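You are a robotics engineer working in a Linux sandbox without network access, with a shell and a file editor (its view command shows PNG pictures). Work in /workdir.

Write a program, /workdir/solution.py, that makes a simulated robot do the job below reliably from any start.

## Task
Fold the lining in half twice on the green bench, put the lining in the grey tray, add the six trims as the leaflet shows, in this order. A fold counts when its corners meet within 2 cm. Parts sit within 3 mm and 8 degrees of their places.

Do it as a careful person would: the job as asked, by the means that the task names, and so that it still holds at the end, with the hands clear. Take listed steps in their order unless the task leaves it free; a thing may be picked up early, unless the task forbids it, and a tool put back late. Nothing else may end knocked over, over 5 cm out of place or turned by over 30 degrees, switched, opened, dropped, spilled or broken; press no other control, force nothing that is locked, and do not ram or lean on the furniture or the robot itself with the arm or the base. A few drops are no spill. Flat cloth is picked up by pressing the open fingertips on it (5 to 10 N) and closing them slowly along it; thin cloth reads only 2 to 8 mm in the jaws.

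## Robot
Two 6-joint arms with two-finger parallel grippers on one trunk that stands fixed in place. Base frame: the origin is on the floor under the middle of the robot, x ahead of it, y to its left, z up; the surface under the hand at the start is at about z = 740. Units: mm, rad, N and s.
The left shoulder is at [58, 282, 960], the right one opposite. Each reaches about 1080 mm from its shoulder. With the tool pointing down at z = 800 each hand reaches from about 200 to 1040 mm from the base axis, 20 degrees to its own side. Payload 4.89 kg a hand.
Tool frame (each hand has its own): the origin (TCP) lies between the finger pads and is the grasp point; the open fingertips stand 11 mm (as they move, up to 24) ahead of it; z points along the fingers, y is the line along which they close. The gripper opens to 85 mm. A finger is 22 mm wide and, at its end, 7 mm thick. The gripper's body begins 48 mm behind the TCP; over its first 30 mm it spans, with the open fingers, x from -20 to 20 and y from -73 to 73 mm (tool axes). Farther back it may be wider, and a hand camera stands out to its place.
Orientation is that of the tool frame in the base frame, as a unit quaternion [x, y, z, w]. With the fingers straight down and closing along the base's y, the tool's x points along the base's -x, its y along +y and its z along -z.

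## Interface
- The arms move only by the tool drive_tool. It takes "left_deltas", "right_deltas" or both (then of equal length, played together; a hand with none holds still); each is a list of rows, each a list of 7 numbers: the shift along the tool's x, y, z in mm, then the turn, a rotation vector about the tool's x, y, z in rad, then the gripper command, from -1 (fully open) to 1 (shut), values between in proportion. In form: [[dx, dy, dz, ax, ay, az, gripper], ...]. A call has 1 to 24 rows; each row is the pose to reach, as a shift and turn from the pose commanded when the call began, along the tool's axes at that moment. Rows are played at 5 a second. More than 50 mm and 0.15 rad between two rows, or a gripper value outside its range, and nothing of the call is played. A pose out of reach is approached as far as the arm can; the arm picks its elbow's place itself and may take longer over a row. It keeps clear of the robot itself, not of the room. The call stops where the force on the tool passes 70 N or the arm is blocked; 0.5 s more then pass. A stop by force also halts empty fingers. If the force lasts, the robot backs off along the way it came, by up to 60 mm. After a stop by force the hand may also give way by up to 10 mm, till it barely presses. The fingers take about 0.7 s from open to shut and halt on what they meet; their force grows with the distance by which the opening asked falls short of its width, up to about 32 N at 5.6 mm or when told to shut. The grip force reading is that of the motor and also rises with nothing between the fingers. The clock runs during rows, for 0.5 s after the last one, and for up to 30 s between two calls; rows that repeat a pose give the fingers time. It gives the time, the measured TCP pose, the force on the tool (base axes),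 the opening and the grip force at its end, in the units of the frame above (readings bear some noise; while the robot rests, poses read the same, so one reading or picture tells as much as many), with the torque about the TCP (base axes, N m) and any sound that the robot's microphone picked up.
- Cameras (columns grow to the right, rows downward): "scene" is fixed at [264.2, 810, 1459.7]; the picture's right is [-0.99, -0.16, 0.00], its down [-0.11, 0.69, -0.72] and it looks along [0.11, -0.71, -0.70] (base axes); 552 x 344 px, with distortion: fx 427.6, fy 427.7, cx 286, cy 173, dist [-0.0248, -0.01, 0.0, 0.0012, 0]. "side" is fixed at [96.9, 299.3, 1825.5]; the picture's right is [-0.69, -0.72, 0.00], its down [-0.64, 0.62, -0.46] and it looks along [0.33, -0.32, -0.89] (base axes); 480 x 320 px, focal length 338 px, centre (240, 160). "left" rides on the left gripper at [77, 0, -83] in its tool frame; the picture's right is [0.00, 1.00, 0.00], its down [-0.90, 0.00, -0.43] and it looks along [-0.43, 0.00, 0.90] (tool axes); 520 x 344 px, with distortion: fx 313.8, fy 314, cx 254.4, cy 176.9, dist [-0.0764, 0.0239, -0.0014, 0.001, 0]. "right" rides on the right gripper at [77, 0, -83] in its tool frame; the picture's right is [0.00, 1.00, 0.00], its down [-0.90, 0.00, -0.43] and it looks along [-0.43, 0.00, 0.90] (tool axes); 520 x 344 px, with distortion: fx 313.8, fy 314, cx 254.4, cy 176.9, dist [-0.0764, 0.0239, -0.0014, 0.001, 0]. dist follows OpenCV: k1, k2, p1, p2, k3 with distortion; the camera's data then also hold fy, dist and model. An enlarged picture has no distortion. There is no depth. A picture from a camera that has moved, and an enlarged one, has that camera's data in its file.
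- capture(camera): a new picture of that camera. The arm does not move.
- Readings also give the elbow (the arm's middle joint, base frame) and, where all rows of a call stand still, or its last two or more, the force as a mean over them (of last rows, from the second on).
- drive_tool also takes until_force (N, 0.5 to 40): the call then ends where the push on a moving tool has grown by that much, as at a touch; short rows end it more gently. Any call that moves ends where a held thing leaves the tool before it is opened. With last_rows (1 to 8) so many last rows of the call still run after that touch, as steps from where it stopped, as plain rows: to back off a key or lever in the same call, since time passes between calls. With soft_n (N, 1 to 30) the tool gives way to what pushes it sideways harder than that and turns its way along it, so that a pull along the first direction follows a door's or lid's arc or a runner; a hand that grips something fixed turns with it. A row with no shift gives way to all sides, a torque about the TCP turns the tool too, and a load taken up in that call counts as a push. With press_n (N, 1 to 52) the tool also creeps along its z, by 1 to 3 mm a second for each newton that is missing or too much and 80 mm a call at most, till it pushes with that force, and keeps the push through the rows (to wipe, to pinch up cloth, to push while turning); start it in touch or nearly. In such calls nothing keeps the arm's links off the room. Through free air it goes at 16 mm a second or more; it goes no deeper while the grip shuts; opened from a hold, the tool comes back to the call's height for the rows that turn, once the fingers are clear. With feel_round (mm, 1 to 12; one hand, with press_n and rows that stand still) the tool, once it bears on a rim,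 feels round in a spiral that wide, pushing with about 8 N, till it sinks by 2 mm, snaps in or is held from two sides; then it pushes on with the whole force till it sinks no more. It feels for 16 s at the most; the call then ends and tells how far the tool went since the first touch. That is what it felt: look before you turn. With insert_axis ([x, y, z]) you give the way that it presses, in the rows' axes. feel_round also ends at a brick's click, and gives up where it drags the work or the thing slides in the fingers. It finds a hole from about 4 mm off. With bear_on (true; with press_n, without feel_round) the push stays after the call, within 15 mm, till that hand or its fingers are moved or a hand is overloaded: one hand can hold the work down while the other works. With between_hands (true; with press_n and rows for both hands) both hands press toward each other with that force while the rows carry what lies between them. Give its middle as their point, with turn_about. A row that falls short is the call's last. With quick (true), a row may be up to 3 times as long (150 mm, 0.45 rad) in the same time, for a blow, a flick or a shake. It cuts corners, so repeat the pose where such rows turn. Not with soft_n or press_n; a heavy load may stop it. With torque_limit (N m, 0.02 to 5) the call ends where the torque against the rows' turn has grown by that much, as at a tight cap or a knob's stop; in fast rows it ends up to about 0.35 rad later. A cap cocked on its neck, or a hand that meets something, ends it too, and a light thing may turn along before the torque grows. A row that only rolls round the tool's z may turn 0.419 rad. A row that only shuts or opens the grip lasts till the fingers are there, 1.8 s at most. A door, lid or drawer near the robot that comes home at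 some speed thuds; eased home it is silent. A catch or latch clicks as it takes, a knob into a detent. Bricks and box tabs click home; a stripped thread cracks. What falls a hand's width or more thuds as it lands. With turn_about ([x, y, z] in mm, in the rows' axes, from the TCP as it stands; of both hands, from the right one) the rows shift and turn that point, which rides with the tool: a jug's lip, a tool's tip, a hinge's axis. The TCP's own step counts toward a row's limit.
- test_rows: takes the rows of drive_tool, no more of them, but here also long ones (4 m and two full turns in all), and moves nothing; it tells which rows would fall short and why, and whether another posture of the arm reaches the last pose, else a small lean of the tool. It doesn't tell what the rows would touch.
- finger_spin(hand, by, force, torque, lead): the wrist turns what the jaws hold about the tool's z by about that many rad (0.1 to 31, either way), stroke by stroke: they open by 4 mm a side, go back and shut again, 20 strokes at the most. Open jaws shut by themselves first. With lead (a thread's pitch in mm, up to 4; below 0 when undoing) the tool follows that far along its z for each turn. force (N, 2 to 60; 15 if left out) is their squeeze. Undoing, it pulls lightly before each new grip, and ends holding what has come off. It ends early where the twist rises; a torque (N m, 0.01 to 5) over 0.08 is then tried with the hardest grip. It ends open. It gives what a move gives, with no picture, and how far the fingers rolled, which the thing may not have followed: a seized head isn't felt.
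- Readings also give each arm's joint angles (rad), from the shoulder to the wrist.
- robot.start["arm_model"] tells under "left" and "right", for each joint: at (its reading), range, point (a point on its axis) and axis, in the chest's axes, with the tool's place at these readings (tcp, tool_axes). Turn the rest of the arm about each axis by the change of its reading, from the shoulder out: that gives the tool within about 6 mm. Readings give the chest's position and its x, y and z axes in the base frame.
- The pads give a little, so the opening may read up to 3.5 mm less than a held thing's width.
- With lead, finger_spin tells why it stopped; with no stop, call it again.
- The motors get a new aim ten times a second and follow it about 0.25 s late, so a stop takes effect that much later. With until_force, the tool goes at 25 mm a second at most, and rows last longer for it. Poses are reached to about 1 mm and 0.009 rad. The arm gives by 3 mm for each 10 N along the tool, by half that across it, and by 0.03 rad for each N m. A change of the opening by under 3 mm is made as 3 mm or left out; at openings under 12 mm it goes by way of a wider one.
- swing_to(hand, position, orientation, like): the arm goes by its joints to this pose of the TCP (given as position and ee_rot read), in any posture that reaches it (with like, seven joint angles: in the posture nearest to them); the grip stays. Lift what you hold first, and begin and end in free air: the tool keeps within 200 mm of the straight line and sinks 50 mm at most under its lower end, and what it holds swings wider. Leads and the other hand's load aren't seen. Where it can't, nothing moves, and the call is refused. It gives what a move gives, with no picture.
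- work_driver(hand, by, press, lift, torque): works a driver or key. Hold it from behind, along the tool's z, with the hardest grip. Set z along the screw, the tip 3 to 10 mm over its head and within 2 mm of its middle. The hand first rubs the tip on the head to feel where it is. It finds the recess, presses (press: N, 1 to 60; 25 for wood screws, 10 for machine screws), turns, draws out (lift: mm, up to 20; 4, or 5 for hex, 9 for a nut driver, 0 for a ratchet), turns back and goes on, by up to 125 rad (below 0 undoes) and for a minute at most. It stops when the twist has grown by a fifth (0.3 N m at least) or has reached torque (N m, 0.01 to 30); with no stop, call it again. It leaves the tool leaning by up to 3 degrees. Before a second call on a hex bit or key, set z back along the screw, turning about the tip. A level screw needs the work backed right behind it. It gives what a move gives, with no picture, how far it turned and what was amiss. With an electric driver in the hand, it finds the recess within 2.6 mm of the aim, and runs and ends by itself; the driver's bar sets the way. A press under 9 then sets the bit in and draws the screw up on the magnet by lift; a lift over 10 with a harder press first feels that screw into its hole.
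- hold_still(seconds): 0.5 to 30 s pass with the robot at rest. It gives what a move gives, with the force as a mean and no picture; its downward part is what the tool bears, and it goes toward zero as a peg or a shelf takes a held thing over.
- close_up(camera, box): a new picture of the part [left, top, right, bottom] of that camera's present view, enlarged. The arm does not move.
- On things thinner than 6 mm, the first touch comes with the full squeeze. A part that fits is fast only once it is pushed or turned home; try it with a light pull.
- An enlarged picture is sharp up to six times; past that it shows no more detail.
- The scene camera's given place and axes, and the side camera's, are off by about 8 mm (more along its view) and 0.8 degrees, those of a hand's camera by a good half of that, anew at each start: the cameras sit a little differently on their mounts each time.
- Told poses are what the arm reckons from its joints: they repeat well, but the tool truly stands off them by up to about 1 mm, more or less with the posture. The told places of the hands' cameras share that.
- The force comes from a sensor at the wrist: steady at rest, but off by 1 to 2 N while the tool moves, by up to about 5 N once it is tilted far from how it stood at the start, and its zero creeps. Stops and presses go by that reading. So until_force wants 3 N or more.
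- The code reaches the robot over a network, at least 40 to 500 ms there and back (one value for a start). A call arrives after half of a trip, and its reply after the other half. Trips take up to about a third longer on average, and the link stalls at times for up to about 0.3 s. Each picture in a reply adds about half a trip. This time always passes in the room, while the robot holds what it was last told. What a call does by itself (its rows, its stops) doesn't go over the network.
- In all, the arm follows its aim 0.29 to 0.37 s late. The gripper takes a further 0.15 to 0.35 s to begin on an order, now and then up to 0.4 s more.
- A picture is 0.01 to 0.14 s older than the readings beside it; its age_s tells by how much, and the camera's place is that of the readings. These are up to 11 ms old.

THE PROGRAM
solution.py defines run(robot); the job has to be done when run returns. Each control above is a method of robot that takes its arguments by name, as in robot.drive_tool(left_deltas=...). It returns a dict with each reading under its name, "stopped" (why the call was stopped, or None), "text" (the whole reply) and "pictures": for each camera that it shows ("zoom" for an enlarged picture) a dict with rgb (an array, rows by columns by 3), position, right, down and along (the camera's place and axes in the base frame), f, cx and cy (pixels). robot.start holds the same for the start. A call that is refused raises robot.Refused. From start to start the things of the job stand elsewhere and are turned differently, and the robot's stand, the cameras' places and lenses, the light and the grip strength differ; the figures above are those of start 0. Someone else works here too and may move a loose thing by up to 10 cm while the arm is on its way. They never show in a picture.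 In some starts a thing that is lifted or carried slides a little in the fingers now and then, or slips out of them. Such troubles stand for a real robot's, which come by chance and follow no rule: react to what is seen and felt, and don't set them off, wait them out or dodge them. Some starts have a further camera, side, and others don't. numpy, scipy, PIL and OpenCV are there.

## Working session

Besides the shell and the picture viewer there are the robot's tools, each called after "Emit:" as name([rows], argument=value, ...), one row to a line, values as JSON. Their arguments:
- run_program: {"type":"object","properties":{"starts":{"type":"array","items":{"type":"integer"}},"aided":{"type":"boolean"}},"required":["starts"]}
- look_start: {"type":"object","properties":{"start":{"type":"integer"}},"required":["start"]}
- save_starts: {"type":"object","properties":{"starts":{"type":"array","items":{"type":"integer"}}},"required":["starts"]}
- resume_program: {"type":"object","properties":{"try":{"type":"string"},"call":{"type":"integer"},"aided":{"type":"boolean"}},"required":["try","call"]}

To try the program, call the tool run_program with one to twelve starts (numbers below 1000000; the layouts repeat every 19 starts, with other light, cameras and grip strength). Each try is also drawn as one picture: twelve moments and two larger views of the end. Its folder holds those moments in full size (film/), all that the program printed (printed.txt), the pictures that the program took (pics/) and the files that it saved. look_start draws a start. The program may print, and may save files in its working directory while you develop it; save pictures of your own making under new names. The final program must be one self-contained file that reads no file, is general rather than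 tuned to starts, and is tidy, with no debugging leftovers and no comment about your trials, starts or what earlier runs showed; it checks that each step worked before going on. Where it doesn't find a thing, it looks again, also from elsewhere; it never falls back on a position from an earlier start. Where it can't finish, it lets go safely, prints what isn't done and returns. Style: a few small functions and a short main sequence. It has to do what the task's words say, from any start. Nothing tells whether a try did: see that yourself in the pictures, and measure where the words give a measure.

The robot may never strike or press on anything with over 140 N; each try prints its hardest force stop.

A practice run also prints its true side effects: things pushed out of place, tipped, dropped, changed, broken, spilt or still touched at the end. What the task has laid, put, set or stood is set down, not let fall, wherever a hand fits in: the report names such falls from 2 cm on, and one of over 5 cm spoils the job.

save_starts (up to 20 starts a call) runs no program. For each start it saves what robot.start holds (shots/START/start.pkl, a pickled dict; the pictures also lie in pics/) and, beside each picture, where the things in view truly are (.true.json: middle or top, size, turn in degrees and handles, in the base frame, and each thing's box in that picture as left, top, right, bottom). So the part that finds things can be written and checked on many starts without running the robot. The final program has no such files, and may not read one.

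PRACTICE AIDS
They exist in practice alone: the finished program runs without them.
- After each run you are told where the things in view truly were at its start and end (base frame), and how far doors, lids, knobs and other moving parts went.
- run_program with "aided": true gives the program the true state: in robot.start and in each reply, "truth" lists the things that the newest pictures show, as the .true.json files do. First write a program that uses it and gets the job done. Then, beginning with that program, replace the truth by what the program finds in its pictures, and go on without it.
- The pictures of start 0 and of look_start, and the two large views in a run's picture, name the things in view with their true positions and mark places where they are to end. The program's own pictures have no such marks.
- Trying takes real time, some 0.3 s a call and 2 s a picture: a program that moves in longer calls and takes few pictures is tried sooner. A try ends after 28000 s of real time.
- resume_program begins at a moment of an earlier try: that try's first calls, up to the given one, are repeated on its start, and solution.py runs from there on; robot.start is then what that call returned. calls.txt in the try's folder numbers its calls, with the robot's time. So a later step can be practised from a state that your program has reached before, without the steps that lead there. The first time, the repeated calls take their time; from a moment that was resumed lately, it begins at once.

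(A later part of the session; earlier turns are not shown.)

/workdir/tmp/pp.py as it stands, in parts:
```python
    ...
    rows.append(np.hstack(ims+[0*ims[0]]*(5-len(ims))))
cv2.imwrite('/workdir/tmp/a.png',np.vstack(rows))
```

Emit:
run_program(starts=[1412,1413,1414,1415,1416,1417,1418,1419,1420,1421,1422,1423])

```text
start 1412: the program ran to its end; ended at 1100 s after 685 calls; force stops 0; side effects: none; picture: runs/102_start1412/film.png
truly, at the start (base frame, mm): lining middle [458.0, -534.0, 754.0], its own corners [[429.0, -572.0, 741.0], [367.0, -522.0, 742.0], [404.0, -438.0, 749.0], [570.0, -592.0, 741.0]], 33% lying open; green bench top [620.0, 25.0, 740.0], turned 90.0 degrees; grey tray top [360.0, 70.0, 746.0], turned -90.0 degrees; small webbing roll middle [564.0, 312.0, 761.0], turned 98.0 degrees; small thread cone middle [442.0, 431.0, 759.0], turned -173.0 degrees; zip tape roll middle [418.0, 240.0, 764.0], turned -80.0 degrees; wound bobbin middle [317.0, 251.0, 755.0], turned -170.0 degrees; wound bobbin middle [321.0, 328.0, 755.0], turned 23.0 degrees; strap buckle middle [245.0, 306.0, 752.0], turned -90.0 degrees; tray leaflet middle [690.0, -110.0, 873.0], turned -90.0 degrees; roll of pouch cloth middle [854.0, -500.0, 782.0], turned -180.0 degrees; grey tray middle [420.0, 70.0, 774.0], turned -90.0 degrees; trims board middle [415.0, 290.0, 747.0], turned -90.0 degrees; roll of pouch cloth middle [969.0, -510.0, 790.0], turned -180.0 degrees
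truly, at the end (base frame, mm): lining middle [361.0, 98.0, 750.0], its own corners [[426.0, 20.0, 748.0], [428.0, 17.0, 747.0], [432.0, 22.0, 749.0], [427.0, 20.0, 749.0]], 24% lying open; green bench top [620.0, 25.0, 740.0], turned 90.0 degrees; grey tray top [360.0, 70.0, 746.0], turned -90.0 degrees; small webbing roll middle [550.0, 156.0, 770.0], turned 85.0 degrees; small thread cone middle [646.0, 418.0, 779.0], turned 76.0 degrees; zip tape roll middle [418.0, 240.0, 764.0], turned -80.0 degrees; wound bobbin middle [317.0, 251.0, 755.0], turned -170.0 degrees; wound bobbin middle [321.0, 328.0, 755.0], turned 23.0 degrees; strap buckle middle [245.0, 306.0, 752.0], turned -90.0 degrees; tray leaflet middle [690.0, -110.0, 873.0], turned -90.0 degrees
Stopped, as the thread cone could not be put in its place. Not done: add the thread cone, add the zip tape roll, add the bobbin, add the bobbin, add the buckle.

start 1413: the program ran to its end; ended at 445 s after 235 calls; force stops 0; side effects: none; picture: runs/102_start1413/film.png
truly, at the start (base frame, mm): lining middle [359.0, -552.0, 758.0], its own corners [[320.0, -564.0, 741.0], [282.0, -499.0, 750.0], [344.0, -476.0, 791.0], [409.0, -661.0, 741.0]], 29% lying open; green bench top [620.0, 25.0, 740.0], turned 90.0 degrees; grey tray top [360.0, 70.0, 746.0], turned -90.0 degrees; small webbing roll middle [563.0, 351.0, 761.0], turned -111.0 degrees; small thread cone middle [469.0, 332.0, 788.0], turned -87.0 degrees; zip tape roll middle [418.0, 257.0, 764.0], turned -87.0 degrees; wound bobbin middle [400.0, 317.0, 755.0], turned -38.0 degrees; wound bobbin middle [350.0, 264.0, 755.0], turned -87.0 degrees; strap buckle middle [271.0, 353.0, 755.0], turned 64.0 degrees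; tray leaflet middle [690.0, -110.0, 873.0], turned -90.0 degrees; grey tray middle [420.0, 70.0, 774.0], turned -90.0 degrees; trims board middle [401.0, 291.0, 747.0], turned -87.0 degrees; roll of pouch cloth middle [854.0, -500.0, 782.0], turned -180.0 degrees
truly, at the end (base frame, mm): lining middle [362.0, -6.0, 744.0], its own corners [[428.0, -88.0, 741.0], [420.0, -99.0, 741.0], [424.0, -83.0, 751.0], [402.0, -90.0, 743.0]], 26% lying open; green bench top [620.0, 25.0, 740.0], turned 90.0 degrees; grey tray top [364.0, 199.0, 757.0], turned -90.0 degrees; small webbing roll middle [557.0, 423.0, 758.0], turned 167.0 degrees; small thread cone middle [452.0, 403.0, 788.0], turned -72.0 degrees; zip tape roll middle [422.0, 367.0, 764.0], turned -79.0 degrees; wound bobbin middle [385.0, 375.0, 755.0], turned -8.0 degrees; wound bobbin middle [357.0, 315.0, 755.0], turned -72.0 degrees; strap buckle middle [256.0, 370.0, 755.0], turned 80.0 degrees; grey tray middle [424.0, 197.0, 785.0], turned -90.0 degrees; tray leaflet middle [702.0, -112.0, 873.0], turned -89.0 degrees; trims board middle [397.0, 345.0, 747.0], turned -72.0 degrees
Stopped, as the lining does not lie folded in the tray. Not done: put it in the tray, add the webbing roll, add the thread cone, add the zip tape roll, add the bobbin, add the bobbin, add the buckle.

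start 1414: the program ran to its end; ended at 906 s after 497 calls; force stops 0; side effects: none; picture: runs/102_start1414/film.png
truly, at the start (base frame, mm): lining middle [442.0, -526.0, 756.0], its own corners [[397.0, -546.0, 741.0], [368.0, -474.0, 748.0], [443.0, -446.0, 747.0], [493.0, -634.0, 741.0]], 32% lying open; green bench top [670.0, 75.0, 740.0], turned 90.0 degrees; grey tray top [410.0, 120.0, 746.0], turned -90.0 degrees; small webbing roll middle [634.0, 401.0, 759.0], turned -174.0 degrees; small thread cone middle [489.0, 402.0, 788.0], turned -18.0 degrees; zip tape roll middle [480.0, 305.0, 764.0], turned -90.0 degrees; wound bobbin middle [418.0, 344.0, 755.0], turned 171.0 degrees; wound bobbin middle [373.0, 383.0, 755.0], turned -103.0 degrees; strap buckle middle [565.0, 313.0, 755.0], turned 3.0 degrees; tray leaflet middle [740.0, -60.0, 873.0], turned -90.0 degrees; roll of pouch cloth middle [904.0, -450.0, 782.0], turned -180.0 degrees; grey tray middle [470.0, 120.0, 774.0], turned -90.0 degrees; trims board middle [465.0, 340.0, 747.0], turned -90.0 degrees; roll of pouch cloth middle [1019.0, -460.0, 790.0], turned -180.0 degrees
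truly, at the end (base frame, mm): lining middle [402.0, 77.0, 750.0], its own corners [[413.0, 1.0, 761.0], [432.0, 1.0, 747.0], [449.0, 1.0, 750.0], [436.0, 0.0, 769.0]], 25% lying open; green bench top [670.0, 75.0, 740.0], turned 90.0 degrees; grey tray top [409.0, 120.0, 746.0], turned -90.0 degrees; small webbing roll middle [599.0, 205.0, 770.0], turned 172.0 degrees; small thread cone middle [603.0, 120.0, 797.0], turned -54.0 degrees; zip tape roll middle [600.0, 35.0, 773.0], turned -129.0 degrees; wound bobbin middle [543.0, 215.0, 764.0], turned 136.0 degrees; wound bobbin middle [543.0, 160.0, 764.0], turned -133.0 degrees; strap buckle middle [544.0, 75.0, 764.0], turned -91.0 degrees; grey tray middle [469.0, 120.0, 774.0], turned -90.0 degrees; tray leaflet middle [740.0, -60.0, 873.0], turned -90.0 degrees; trims board middle [465.0, 340.0, 747.0], turned -90.0 degrees

start 1415: the program ran to its end; ended at 1053 s after 513 calls; force stops 0; side effects: none; picture: runs/102_start1415/film.png
truly, at the start (base frame, mm): lining middle [388.0, -389.0, 755.0], its own corners [[360.0, -418.0, 741.0], [299.0, -371.0, 745.0], [355.0, -286.0, 741.0], [481.0, -476.0, 741.0]], 32% lying open; green bench top [620.0, 175.0, 740.0], turned 90.0 degrees; grey tray top [360.0, 220.0, 746.0], turned -90.0 degrees; small webbing roll middle [570.0, 451.0, 761.0], turned 163.0 degrees; small thread cone middle [461.0, 476.0, 788.0], turned -113.0 degrees; zip tape roll middle [417.0, 391.0, 764.0], turned -4.0 degrees; wound bobbin middle [399.0, 465.0, 755.0], turned 105.0 degrees; wound bobbin middle [362.0, 415.0, 755.0], turned -90.0 degrees; strap buckle middle [279.0, 424.0, 759.0], turned 163.0 degrees; tray leaflet middle [690.0,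 40.0, 873.0], turned -90.0 degrees; trims board middle [415.0, 440.0, 747.0], turned -90.0 degrees; grey tray middle [420.0, 220.0, 774.0], turned -90.0 degrees
truly, at the end (base frame, mm): lining middle [368.0, 239.0, 749.0], its own corners [[444.0, 165.0, 747.0], [440.0, 163.0, 747.0], [447.0, 168.0, 749.0], [443.0, 169.0, 748.0]], 26% lying open; green bench top [620.0, 175.0, 740.0], turned 90.0 degrees; grey tray top [364.0, 215.0, 746.0], turned -90.0 degrees; small webbing roll middle [555.0, 299.0, 770.0], turned 144.0 degrees; small thread cone middle [558.0, 214.0, 797.0], turned -153.0 degrees; zip tape roll middle [554.0, 130.0, 773.0], turned 18.0 degrees; wound bobbin middle [499.0, 254.0, 764.0], turned 72.0 degrees; wound bobbin middle [499.0, 309.0, 764.0], turned -106.0 degrees; strap buckle middle [499.0, 170.0, 764.0], turned 90.0 degrees; grey tray middle [424.0, 215.0, 774.0], turned -90.0 degrees; tray leaflet middle [690.0, 40.0, 873.0], turned -90.0 degrees; trims board middle [415.0, 440.0, 747.0], turned -90.0 degrees

start 1416: the program ran to its end; ended at 712 s after 471 calls; force stops 0; side effects: none; picture: runs/102_start1416/film.png
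truly, at the start (base frame, mm): lining middle [487.0, -411.0, 754.0], its own corners [[447.0, -431.0, 741.0], [411.0, -368.0, 745.0], [550.0, -257.0, 741.0], [549.0, -514.0, 741.0]], 37% lying open; green bench top [670.0, 75.0, 740.0], turned 90.0 degrees; grey tray top [410.0, 120.0, 746.0], turned -90.0 degrees; small webbing roll middle [603.0, 414.0, 760.0], turned 78.0 degrees; small thread cone middle [338.0, 397.0, 788.0], turned 24.0 degrees; zip tape roll middle [472.0, 302.0, 764.0], turned -90.0 degrees; wound bobbin middle [466.0, 378.0, 755.0], turned 28.0 degrees; wound bobbin middle [405.0, 376.0, 755.0], turned 53.0 degrees; strap buckle middle [303.0, 286.0, 755.0], turned 1.0 degrees; tray leaflet middle [740.0, -60.0, 873.0], turned -90.0 degrees; trims board middle [457.0, 337.0, 747.0], turned -90.0 degrees; grey tray middle [470.0, 120.0, 774.0], turned -90.0 degrees; roll of pouch cloth middle [904.0, -450.0, 782.0], turned -180.0 degrees
truly, at the end (base frame, mm): lining middle [411.0, 141.0, 751.0], its own corners [[484.0, 69.0, 749.0], [481.0, 67.0, 748.0], [485.0, 67.0, 748.0], [481.0, 70.0, 747.0]], 24% lying open; green bench top [670.0, 75.0, 740.0], turned 90.0 degrees; grey tray top [409.0, 120.0, 746.0], turned -90.0 degrees; small webbing roll middle [598.0, 205.0, 770.0], turned -25.0 degrees; small thread cone middle [601.0, 120.0, 797.0], turned -28.0 degrees; zip tape roll middle [598.0, 35.0, 773.0], turned -132.0 degrees; wound bobbin middle [543.0, 215.0, 764.0], turned -16.0 degrees; wound bobbin middle [543.0, 160.0, 764.0], turned 25.0 degrees; strap buckle middle [543.0, 75.0, 764.0], turned -90.0 degrees; grey tray middle [469.0, 120.0, 774.0], turned -90.0 degrees; tray leaflet middle [740.0, -60.0, 873.0],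 turned -90.0 degrees; trims board middle [457.0, 337.0, 747.0], turned -90.0 degrees

start 1417: the program ran to its end; ended at 1040 s after 534 calls; force stops 2, the hardest at 70 N; side effects: none; picture: runs/102_start1417/film.png
truly, at the start (base frame, mm): lining middle [388.0, -415.0, 755.0], its own corners [[344.0, -440.0, 741.0], [321.0, -399.0, 762.0], [378.0, -278.0, 741.0], [446.0, -497.0, 742.0]], 33% lying open; green bench top [620.0, 125.0, 740.0], turned 90.0 degrees; grey tray top [360.0, 170.0, 746.0], turned -90.0 degrees; small webbing roll middle [564.0, 363.0, 761.0], turned -71.0 degrees; small thread cone middle [534.0, 444.0, 788.0], turned 84.0 degrees; zip tape roll middle [414.0, 367.0, 764.0], turned -91.0 degrees; wound bobbin middle [392.0, 429.0, 755.0], turned -50.0 degrees; wound bobbin middle [346.0, 378.0, 755.0], turned -91.0 degrees; strap buckle middle [249.0, 362.0, 755.0], turned 133.0 degrees; tray leaflet middle [690.0, -10.0, 873.0], turned -90.0 degrees; grey tray middle [420.0, 170.0, 774.0], turned -90.0 degrees; trims board middle [400.0, 402.0, 747.0], turned -91.0 degrees; roll of pouch cloth middle [854.0, -400.0, 782.0], turned -180.0 degrees
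truly, at the end (base frame, mm): lining middle [368.0, 193.0, 750.0], its own corners [[445.0, 121.0, 747.0], [441.0, 118.0, 747.0], [448.0, 126.0, 748.0], [443.0, 124.0, 748.0]], 25% lying open; green bench top [620.0, 125.0, 740.0], turned 90.0 degrees; grey tray top [359.0, 170.0, 746.0], turned -90.0 degrees; small webbing roll middle [549.0, 255.0, 770.0], turned -81.0 degrees; small thread cone middle [552.0, 170.0, 797.0], turned 57.0 degrees; zip tape roll middle [548.0, 86.0, 773.0], turned -147.0 degrees; wound bobbin middle [493.0, 211.0, 764.0], turned -83.0 degrees; wound bobbin middle [493.0, 266.0, 764.0], turned -108.0 degrees; strap buckle middle [494.0, 125.0, 764.0], turned 90.0 degrees; grey tray middle [419.0, 170.0, 774.0], turned -90.0 degrees; tray leaflet middle [690.0, -10.0, 873.0], turned -90.0 degrees; trims board middle [400.0, 402.0, 747.0], turned -91.0 degrees

start 1418: the program ran to its end; ended at 1330 s after 680 calls; force stops 1, the hardest at 70 N; side effects: none; picture: runs/102_start1418/film.png
truly, at the start (base frame, mm): lining middle [437.0, -505.0, 757.0], its own corners [[404.0, -528.0, 741.0], [350.0, -473.0, 741.0], [394.0, -463.0, 773.0], [513.0, -596.0, 741.0]], 28% lying open; green bench top [670.0, 75.0, 740.0], turned 90.0 degrees; grey tray top [410.0, 120.0, 746.0], turned -90.0 degrees; small webbing roll middle [490.0, 392.0, 761.0], turned 176.0 degrees; small thread cone middle [588.0, 473.0, 759.0], turned -164.0 degrees; zip tape roll middle [501.0, 302.0, 764.0], turned 120.0 degrees; wound bobbin middle [412.0, 380.0, 755.0], turned -90.0 degrees; wound bobbin middle [409.0, 332.0, 755.0], turned 84.0 degrees; strap buckle middle [327.0, 366.0, 759.0], turned 7.0 degrees; roll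 of pouch cloth middle [904.0, -450.0, 782.0], turned -180.0 degrees; tray leaflet middle [740.0, -60.0, 873.0], turned -90.0 degrees; grey tray middle [470.0, 120.0, 774.0], turned -90.0 degrees; trims board middle [465.0, 340.0, 747.0], turned -90.0 degrees; roll of pouch cloth middle [1019.0, -460.0, 790.0], turned -180.0 degrees
truly, at the end (base frame, mm): lining middle [409.0, 130.0, 750.0], its own corners [[488.0, 59.0, 747.0], [486.0, 58.0, 747.0], [491.0, 63.0, 749.0], [484.0, 61.0, 748.0]], 26% lying open; green bench top [670.0, 75.0, 740.0], turned 90.0 degrees; grey tray top [406.0, 114.0, 746.0], turned -90.0 degrees; small webbing roll middle [596.0, 200.0, 770.0], turned 156.0 degrees; small thread cone middle [599.0, 115.0, 797.0], turned 3.0 degrees; zip tape roll middle [597.0, 31.0, 773.0], turned 75.0 degrees; wound bobbin middle [539.0, 210.0, 764.0], turned -136.0 degrees; wound bobbin middle [540.0, 155.0, 764.0], turned 26.0 degrees; strap buckle middle [541.0, 71.0, 764.0], turned -89.0 degrees; grey tray middle [466.0, 115.0, 774.0], turned -90.0 degrees; tray leaflet middle [740.0, -60.0, 873.0], turned -90.0 degrees; trims board middle [465.0, 340.0, 747.0], turned -90.0 degrees

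start 1419: the program ran to its end; ended at 913 s after 551 calls; force stops 0; side effects: none; picture: runs/102_start1419/film.png
truly, at the start (base frame, mm): lining middle [448.0, -456.0, 754.0], its own corners [[422.0, -498.0, 741.0], [353.0, -455.0, 741.0], [413.0, -302.0, 741.0], [549.0, -519.0, 741.0]], 37% lying open; green bench top [620.0, 125.0, 740.0], turned 90.0 degrees; small webbing roll middle [539.0, 377.0, 761.0], turned 18.0 degrees; small thread cone middle [550.0, 485.0, 784.0], turned 137.0 degrees; zip tape roll middle [397.0, 363.0, 764.0], turned 83.0 degrees; wound bobbin middle [425.0, 426.0, 755.0], turned 8.0 degrees; wound bobbin middle [328.0, 362.0, 755.0], turned -126.0 degrees; strap buckle middle [265.0, 361.0, 755.0], turned -177.0 degrees; tray leaflet middle [690.0, -10.0, 873.0], turned -90.0 degrees; trims board middle [414.0, 404.0, 747.0], turned -94.0 degrees; grey tray middle [420.0, 170.0, 774.0], turned -90.0 degrees
truly, at the end (base frame, mm): lining middle [359.0, 148.0, 750.0], its own corners [[404.0, 57.0, 747.0], [397.0, 51.0, 747.0], [404.0, 60.0, 750.0], [407.0, 56.0, 748.0]], 26% lying open; green bench top [620.0, 125.0, 740.0], turned 90.0 degrees; grey tray top [358.0, 170.0, 746.0], turned -90.0 degrees; small webbing roll middle [548.0, 256.0, 770.0], turned 6.0 degrees; small thread cone middle [552.0, 170.0, 797.0], turned 49.0 degrees; zip tape roll middle [548.0, 86.0, 773.0], turned 24.0 degrees; wound bobbin middle [492.0, 265.0, 764.0], turned -14.0 degrees; wound bobbin middle [492.0, 211.0, 764.0], turned 178.0 degrees; strap buckle middle [494.0, 126.0, 764.0], turned 89.0 degrees; grey tray middle [418.0, 170.0, 774.0], turned -90.0 degrees; tray leaflet middle [690.0, -10.0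, 873.0], turned -90.0 degrees; trims board middle [414.0, 404.0, 747.0], turned -94.0 degrees

start 1420: the program ran to its end; ended at 987 s after 538 calls; force stops 1, the hardest at 70 N; side effects: none; picture: runs/102_start1420/film.png
truly, at the start (base frame, mm): lining middle [443.0, -378.0, 754.0], its own corners [[403.0, -411.0, 740.0], [352.0, -354.0, 741.0], [453.0, -216.0, 741.0], [525.0, -474.0, 741.0]], 38% lying open; green bench top [620.0, 125.0, 740.0], turned 90.0 degrees; grey tray top [360.0, 170.0, 746.0], turned -90.0 degrees; small webbing roll middle [523.0, 372.0, 761.0], turned 145.0 degrees; small thread cone middle [513.0, 456.0, 788.0], turned -179.0 degrees; zip tape roll middle [428.0, 389.0, 764.0], turned -166.0 degrees; wound bobbin middle [362.0, 430.0, 755.0], turned -90.0 degrees; wound bobbin middle [359.0, 326.0, 755.0], turned -111.0 degrees; strap buckle middle [305.0, 436.0, 758.0], turned -111.0 degrees; grey tray middle [420.0, 170.0, 774.0], turned -90.0 degrees; trims board middle [415.0, 390.0, 747.0], turned -90.0 degrees; tray leaflet middle [690.0, -10.0, 873.0], turned -90.0 degrees; roll of pouch cloth middle [854.0, -400.0, 782.0], turned -180.0 degrees
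truly, at the end (base frame, mm): lining middle [363.0, 182.0, 749.0], its own corners [[437.0, 106.0, 747.0], [435.0, 104.0, 747.0], [444.0, 111.0, 748.0], [432.0, 107.0, 748.0]], 26% lying open; green bench top [620.0, 125.0, 740.0], turned 90.0 degrees; grey tray top [359.0, 170.0, 746.0], turned -90.0 degrees; small webbing roll middle [549.0, 253.0, 770.0], turned 95.0 degrees; small thread cone middle [552.0, 169.0, 797.0], turned 147.0 degrees; zip tape roll middle [548.0, 84.0, 773.0], turned 136.0 degrees; wound bobbin middle [493.0, 265.0, 764.0], turned -107.0 degrees; wound bobbin middle [493.0, 209.0, 764.0], turned 171.0 degrees; strap buckle middle [493.0, 125.0, 764.0], turned -90.0 degrees; grey tray middle [419.0, 170.0, 774.0], turned -90.0 degrees; tray leaflet middle [690.0, -10.0, 873.0], turned -90.0 degrees; trims board middle [415.0, 390.0, 747.0], turned -90.0 degrees

start 1421: the program ran to its end; ended at 742 s after 488 calls; force stops 0; side effects: none; picture: runs/102_start1421/film.png
truly, at the start (base frame, mm): lining middle [479.0, -492.0, 757.0], its own corners [[443.0, -517.0, 741.0], [434.0, -497.0, 758.0], [440.0, -371.0, 741.0], [587.0, -550.0, 741.0]], 31% lying open; green bench top [670.0, 75.0, 740.0], turned 90.0 degrees; grey tray top [410.0, 120.0, 746.0], turned -90.0 degrees; small webbing roll middle [611.0, 299.0, 761.0], turned -123.0 degrees; small thread cone middle [538.0, 430.0, 784.0], turned -84.0 degrees; zip tape roll middle [480.0, 305.0, 764.0], turned -90.0 degrees; wound bobbin middle [370.0, 293.0, 755.0], turned 114.0 degrees; wound bobbin middle [411.0, 358.0, 755.0], turned -111.0 degrees; strap buckle middle [332.0, 344.0, 760.0], turned -177.0 degrees; grey tray middle [470.0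, 120.0, 774.0], turned -90.0 degrees; trims board middle [465.0, 340.0, 747.0], turned -90.0 degrees; tray leaflet middle [740.0, -60.0, 873.0], turned -90.0 degrees; roll of pouch cloth middle [904.0, -450.0, 782.0], turned -180.0 degrees
truly, at the end (base frame, mm): lining middle [405.0, 116.0, 750.0], its own corners [[460.0, 25.0, 747.0], [454.0, 25.0, 747.0], [455.0, 33.0, 749.0], [457.0, 28.0, 748.0]], 25% lying open; green bench top [670.0, 75.0, 740.0], turned 90.0 degrees; grey tray top [407.0, 120.0, 746.0], turned -90.0 degrees; small webbing roll middle [597.0, 203.0, 770.0], turned -139.0 degrees; small thread cone middle [601.0, 118.0, 797.0], turned 173.0 degrees; zip tape roll middle [597.0, 33.0, 773.0], turned -145.0 degrees; wound bobbin middle [541.0, 159.0, 764.0], turned 134.0 degrees; wound bobbin middle [542.0, 214.0, 764.0], turned -154.0 degrees; strap buckle middle [542.0, 74.0, 764.0], turned -90.0 degrees; grey tray middle [467.0, 120.0, 774.0], turned -90.0 degrees; tray leaflet middle [740.0, -60.0, 873.0], turned -90.0 degrees; trims board middle [465.0, 340.0, 747.0], turned -90.0 degrees

start 1422: the program ran to its end; ended at 861 s after 499 calls; force stops 0; side effects: none; picture: runs/102_start1422/film.png
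truly, at the start (base frame, mm): lining middle [484.0, -421.0, 756.0], its own corners [[457.0, -460.0, 741.0], [389.0, -440.0, 767.0], [439.0, -271.0, 741.0], [590.0, -468.0, 741.0]], 36% lying open; green bench top [670.0, 75.0, 740.0], turned 90.0 degrees; grey tray top [410.0, 120.0, 746.0], turned -90.0 degrees; small webbing roll middle [594.0, 299.0, 761.0], turned -92.0 degrees; small thread cone middle [627.0, 428.0, 783.0], turned 105.0 degrees; zip tape roll middle [484.0, 303.0, 764.0], turned -92.0 degrees; wound bobbin middle [418.0, 380.0, 755.0], turned -92.0 degrees; wound bobbin middle [432.0, 329.0, 755.0], turned -75.0 degrees; strap buckle middle [324.0, 328.0, 757.0], turned -50.0 degrees; tray leaflet middle [740.0, -60.0, 873.0], turned -90.0 degrees; grey tray middle [470.0, 120.0, 774.0], turned -90.0 degrees; trims board middle [470.0, 338.0, 747.0], turned -92.0 degrees
truly, at the end (base frame, mm): lining middle [414.0, 143.0, 750.0], its own corners [[494.0, 77.0, 747.0], [493.0, 73.0, 747.0], [500.0, 82.0, 749.0], [491.0, 77.0, 748.0]], 25% lying open; green bench top [670.0, 75.0, 740.0], turned 90.0 degrees; grey tray top [409.0, 120.0, 746.0], turned -90.0 degrees; small webbing roll middle [598.0, 204.0, 770.0], turned -104.0 degrees; small thread cone middle [602.0, 119.0, 797.0], turned 47.0 degrees; zip tape roll middle [598.0, 34.0, 773.0], turned -132.0 degrees; wound bobbin middle [543.0, 214.0, 764.0], turned -107.0 degrees; wound bobbin middle [543.0, 159.0, 764.0], turned -100.0 degrees; strap buckle middle [544.0, 74.0, 764.0], turned -90.0 degrees; grey tray middle [469.0, 119.0, 774.0], turned -90.0 degrees; tray leaflet middle [740.0, -60.0, 873.0], turned -90.0 degrees; trims board middle [470.0, 338.0, 747.0],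 turned -92.0 degrees

start 1423: the program ran to its end; ended at 916 s after 524 calls; force stops 0; side effects: none; picture: runs/102_start1423/film.png
truly, at the start (base frame, mm): lining middle [485.0, -383.0, 756.0], its own corners [[445.0, -404.0, 741.0], [433.0, -383.0, 754.0], [452.0, -308.0, 743.0], [557.0, -458.0, 741.0]], 26% lying open; green bench top [620.0, 125.0, 740.0], turned 90.0 degrees; grey tray top [360.0, 170.0, 746.0], turned -90.0 degrees; small webbing roll middle [543.0, 357.0, 761.0], turned -89.0 degrees; small thread cone middle [447.0, 481.0, 784.0], turned -148.0 degrees; zip tape roll middle [425.0, 341.0, 764.0], turned -79.0 degrees; wound bobbin middle [363.0, 428.0, 755.0], turned -89.0 degrees; wound bobbin middle [364.0, 363.0, 755.0], turned -89.0 degrees; strap buckle middle [275.0, 368.0, 758.0], turned 126.0 degrees; tray leaflet middle [692.0, -66.0, 873.0], turned -90.0 degrees; trims board middle [417.0, 389.0, 747.0], turned -89.0 degrees; grey tray middle [420.0, 170.0, 774.0], turned -90.0 degrees
truly, at the end (base frame, mm): lining middle [363.0, 189.0, 750.0], its own corners [[436.0, 112.0, 748.0], [412.0, 106.0, 749.0], [433.0, 107.0, 747.0], [430.0, 107.0, 747.0]], 26% lying open; green bench top [620.0, 125.0, 740.0], turned 90.0 degrees; grey tray top [360.0, 170.0, 746.0], turned -90.0 degrees; small webbing roll middle [550.0, 255.0, 770.0], turned -87.0 degrees; small thread cone middle [553.0, 170.0, 797.0], turned 113.0 degrees; zip tape roll middle [549.0, 85.0, 773.0], turned -174.0 degrees; wound bobbin middle [494.0, 210.0, 764.0], turned -126.0 degrees; wound bobbin middle [493.0, 265.0, 764.0], turned -106.0 degrees; strap buckle middle [495.0, 125.0, 764.0], turned 90.0 degrees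; grey tray middle [420.0, 170.0, 774.0], turned -90.0 degrees; trims board middle [417.0, 389.0, 747.0], turned -89.0 degrees; tray leaflet middle [692.0, -66.0, 873.0], turned -90.0 degrees
```

```bash
cd /workdir; cp solution.py tmp/solution_102.py; ls runs/102_start1413/pics | tail -30 | tr '\n' ' '; tail -32 runs/102_start1413/calls.txt | cut -c1-220
```

```text
189_left.json 189_left.png 197_left.json 197_left.png 200_left.json 200_left.png 216_right.json 216_right.png 220_left.json 220_left.png 223_left.json 223_left.png 224_zoom.json 224_zoom.png 228_left.json 228_left.png 229_zoom.json 229_zoom.png 246_left.json 246_left.png 250_left.json 250_left.png 257_left.json 257_left.png 260_left.json 260_left.png 271_left.json 271_left.png 274_left.json 274_left.png 204 392.0 s drive_tool
205 395.3 s drive_tool
206 397.3 s drive_tool
207 399.5 s drive_tool
208 400.6 s hold_still
209 400.7 s capture
210 403.2 s drive_tool
211 404.3 s hold_still
212 404.4 s capture
213 406.5 s drive_tool
214 408.3 s drive_tool
215 412.7 s drive_tool
216 414.3 s drive_tool
217 415.8 s drive_tool
218 416.9 s hold_still
219 417.2 s capture
220 419.5 s drive_tool
221 420.6 s hold_still
222 420.7 s capture
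223 424.5 s drive_tool
224 426.1 s drive_tool
225 430.2 s drive_tool
226 431.4 s drive_tool
227 433.4 s drive_tool
228 435.5 s drive_tool
229 437.3 s drive_tool
230 440.3 s drive_tool
231 441.4 s hold_still
232 441.5 s capture
233 443.3 s drive_tool
234 444.4 s hold_still
235 444.5 s capture
```

View /workdir/runs/102_start1413/film.png

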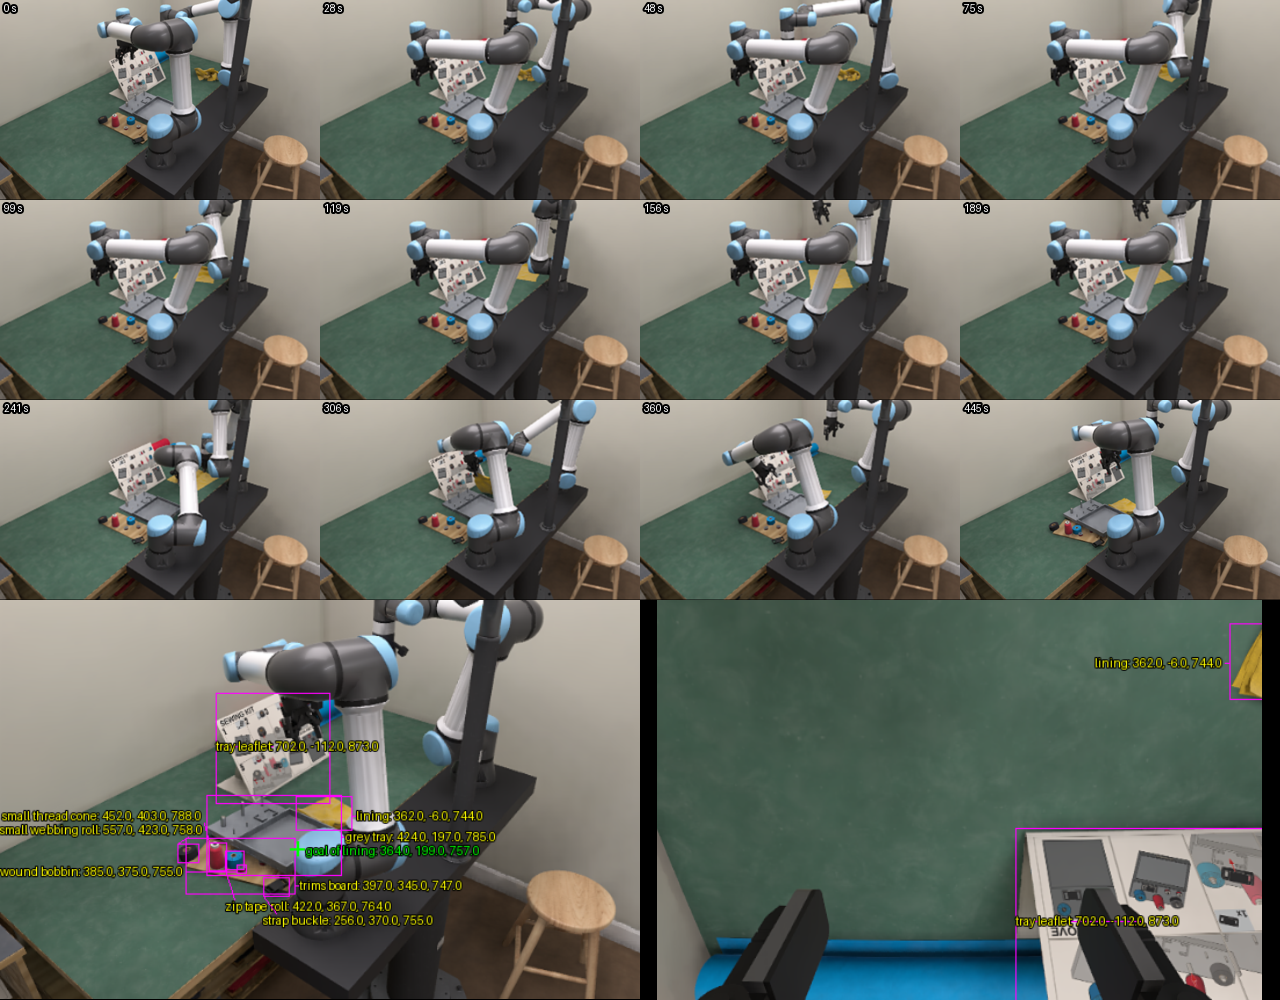

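```bash
cd /workdir; cat > tmp/pk.py <<'EOF'
import cv2,glob,numpy as np,sys
# pk.py ncols run_start:n,n  (numbers in pics/) or run_start:a-b
n=int(sys.argv[1]); W=min(1560//n,520);H=W*344//520; ims=[]
for a in sys.argv[2:]:
    r,ids=a.split(':'); d='/workdir/runs/'+r.replace('_','_start')
    fs=sorted(glob.glob(d+'/pics/*.png'),key=lambda f:int(f.split('/')[-1].split('_')[0])); num=lambda f:int(f.split('/')[-1].split('_')[0])
    for i in ids.split(','):
        lo,hi=(list(map(int,i.split('-')))*2)[:2]
        for x in fs:
            if lo<=num(x)<=hi:
                im=cv2.resize(cv2.imread(x),(W,H),interpolation=cv2.INTER_AREA); cv2.putText(im,r[4:]+' '+x.split('/')[-1][:-4],(3,12),0,.4,(0,255,255)); ims.append(im)
while len(ims)%n: ims.append(np.zeros((H,W,3),np.uint8))
cv2.imwrite('/workdir/tmp/a.png',np.vstack([np.hstack(ims[i:i+n]) for i in range(0,len(ims),n)]))
EOF
python3 tmp/pk.py 4 102_1413:200-274; for s in 1412 1414 1423; do echo $s; ls runs/102_start$s/pics | grep png | sed 's/.png//; s/_left/l/; s/_right/r/; s/_zoom/z/' | sort -n | tail -n +30 | tr '\n' ' '; echo; done; ls runs/102_start1413
```

```text
1412
165r 183r 192l 196l 202l 206l 221r 225l 229l 230z 233l 234z 246l 249l 257l 260l 264l 267l 270l 271z 274l 275z 279l 286l 296l 297z 300l 301z 305l 308l 311l 312z 315l 316z 320l 321z 324l 325z 328l 343l 346l 349l 350z 353l 354z 357l 372l 375l 378l 382l 385l 388l 391l 394l 397l 400l 403l 407l 410l 413l 416l 419l 422l 425l 428l 431l 435l 438l 441l 444l 447l 450l 453l 456l 460l 463l 466l 469l 472l 475l 478l 481l 484l 487l 491l 494l 497l 500l 503l 506l 509l 512l 515l 518l 522l 525l 528l 531l 534l 537l 540l 543l 546l 549l 553l 556l 559l 562l 565l 568l 571l 574l 577l 580l 583l 587l 590l 593l 596l 599l 602l 605l 608l 611l 614l 617l 621l 624l 627l 630l 633l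 636l 639l 642l 645l 648l 651l 654l 658l 661l 664l 667l 670l 673l 676l 679l 682l 685l 688l 691l 694l 698l 701l 704l 707l 710l 713l 716l 719l 722l 725l 728l 731l 734l 738l 741l 
1414
170r 180l 183l 190l 193l 209r 213l 217l 218z 221l 222z 236l 239l 246l 250l 261l 264l 275l 278l 282l 285l 288l 289z 293l 294z 297l 304l 314l 315z 318l 319z 323l 326l 329l 330z 334l 335z 338l 345l 354l 355z 358l 359z 362l 365l 368l 369z 372l 373z 377l 384l 393l 394z 398l 399z 403l 406l 409l 410z 413l 414z 417l 433l 436l 439l 440z 443l 444z 447l 455l 464l 465z 468l 469z 473l 476l 479l 481z 484l 485z 488l 495l 504l 505z 508l 509z 514l 517l 520l 521z 524l 525z 528l 535l 545l 546z 549l 550z 
1423
161r 170r 179r 188r 206r 215l 218l 225l 228l 244r 248l 251l 252z 255l 256z 270l 273l 280l 284l 288l 291l 294l 295z 298l 299z 303l 310l 313l 316l 317z 320l 321z 325l 332l 341l 342z 346l 347z 351l 354l 357l 358z 361l 362z 365l 373l 381l 382z 385l 386z 390l 393l 396l 397z 400l 401z 404l 411l 421l 422z 425l 426z 430l 433l 436l 437z 440l 441z 445l 452l 461l 462z 465l 466z 471l 474l 477l 478z 481l 482z 485l 492l 502l 503z 506l 507z 511l 514l 517l 518z 521l 522z 525l 540l 543l 546l 547z 550l 551z 554l 562l 572l 573z 576l 577z 
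calls.txt
film
film.png
pics
printed.txt
solution.py
```

View /workdir/tmp/a.png

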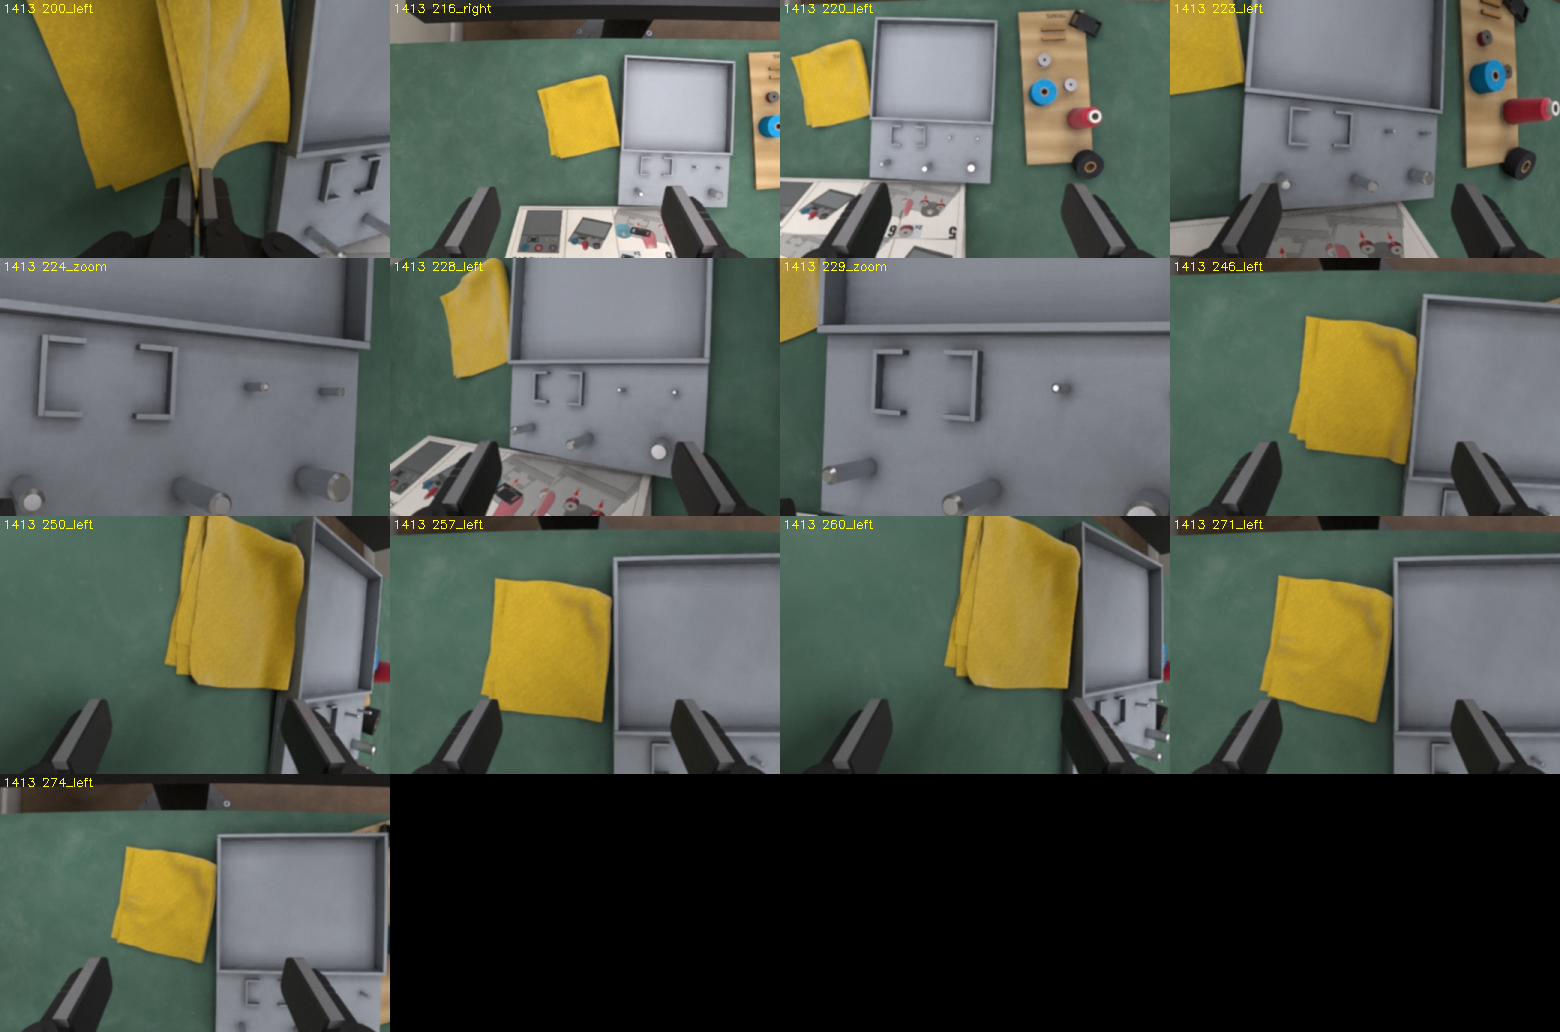

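```bash
cd /workdir; python3 tmp/pk.py 4 102_1414:209,236-278 102_1423:244,270-284; cp tmp/a.png tmp/b.png; python3 tmp/pk.py 5 102_1412:305-391
```

```text
(no output)
```

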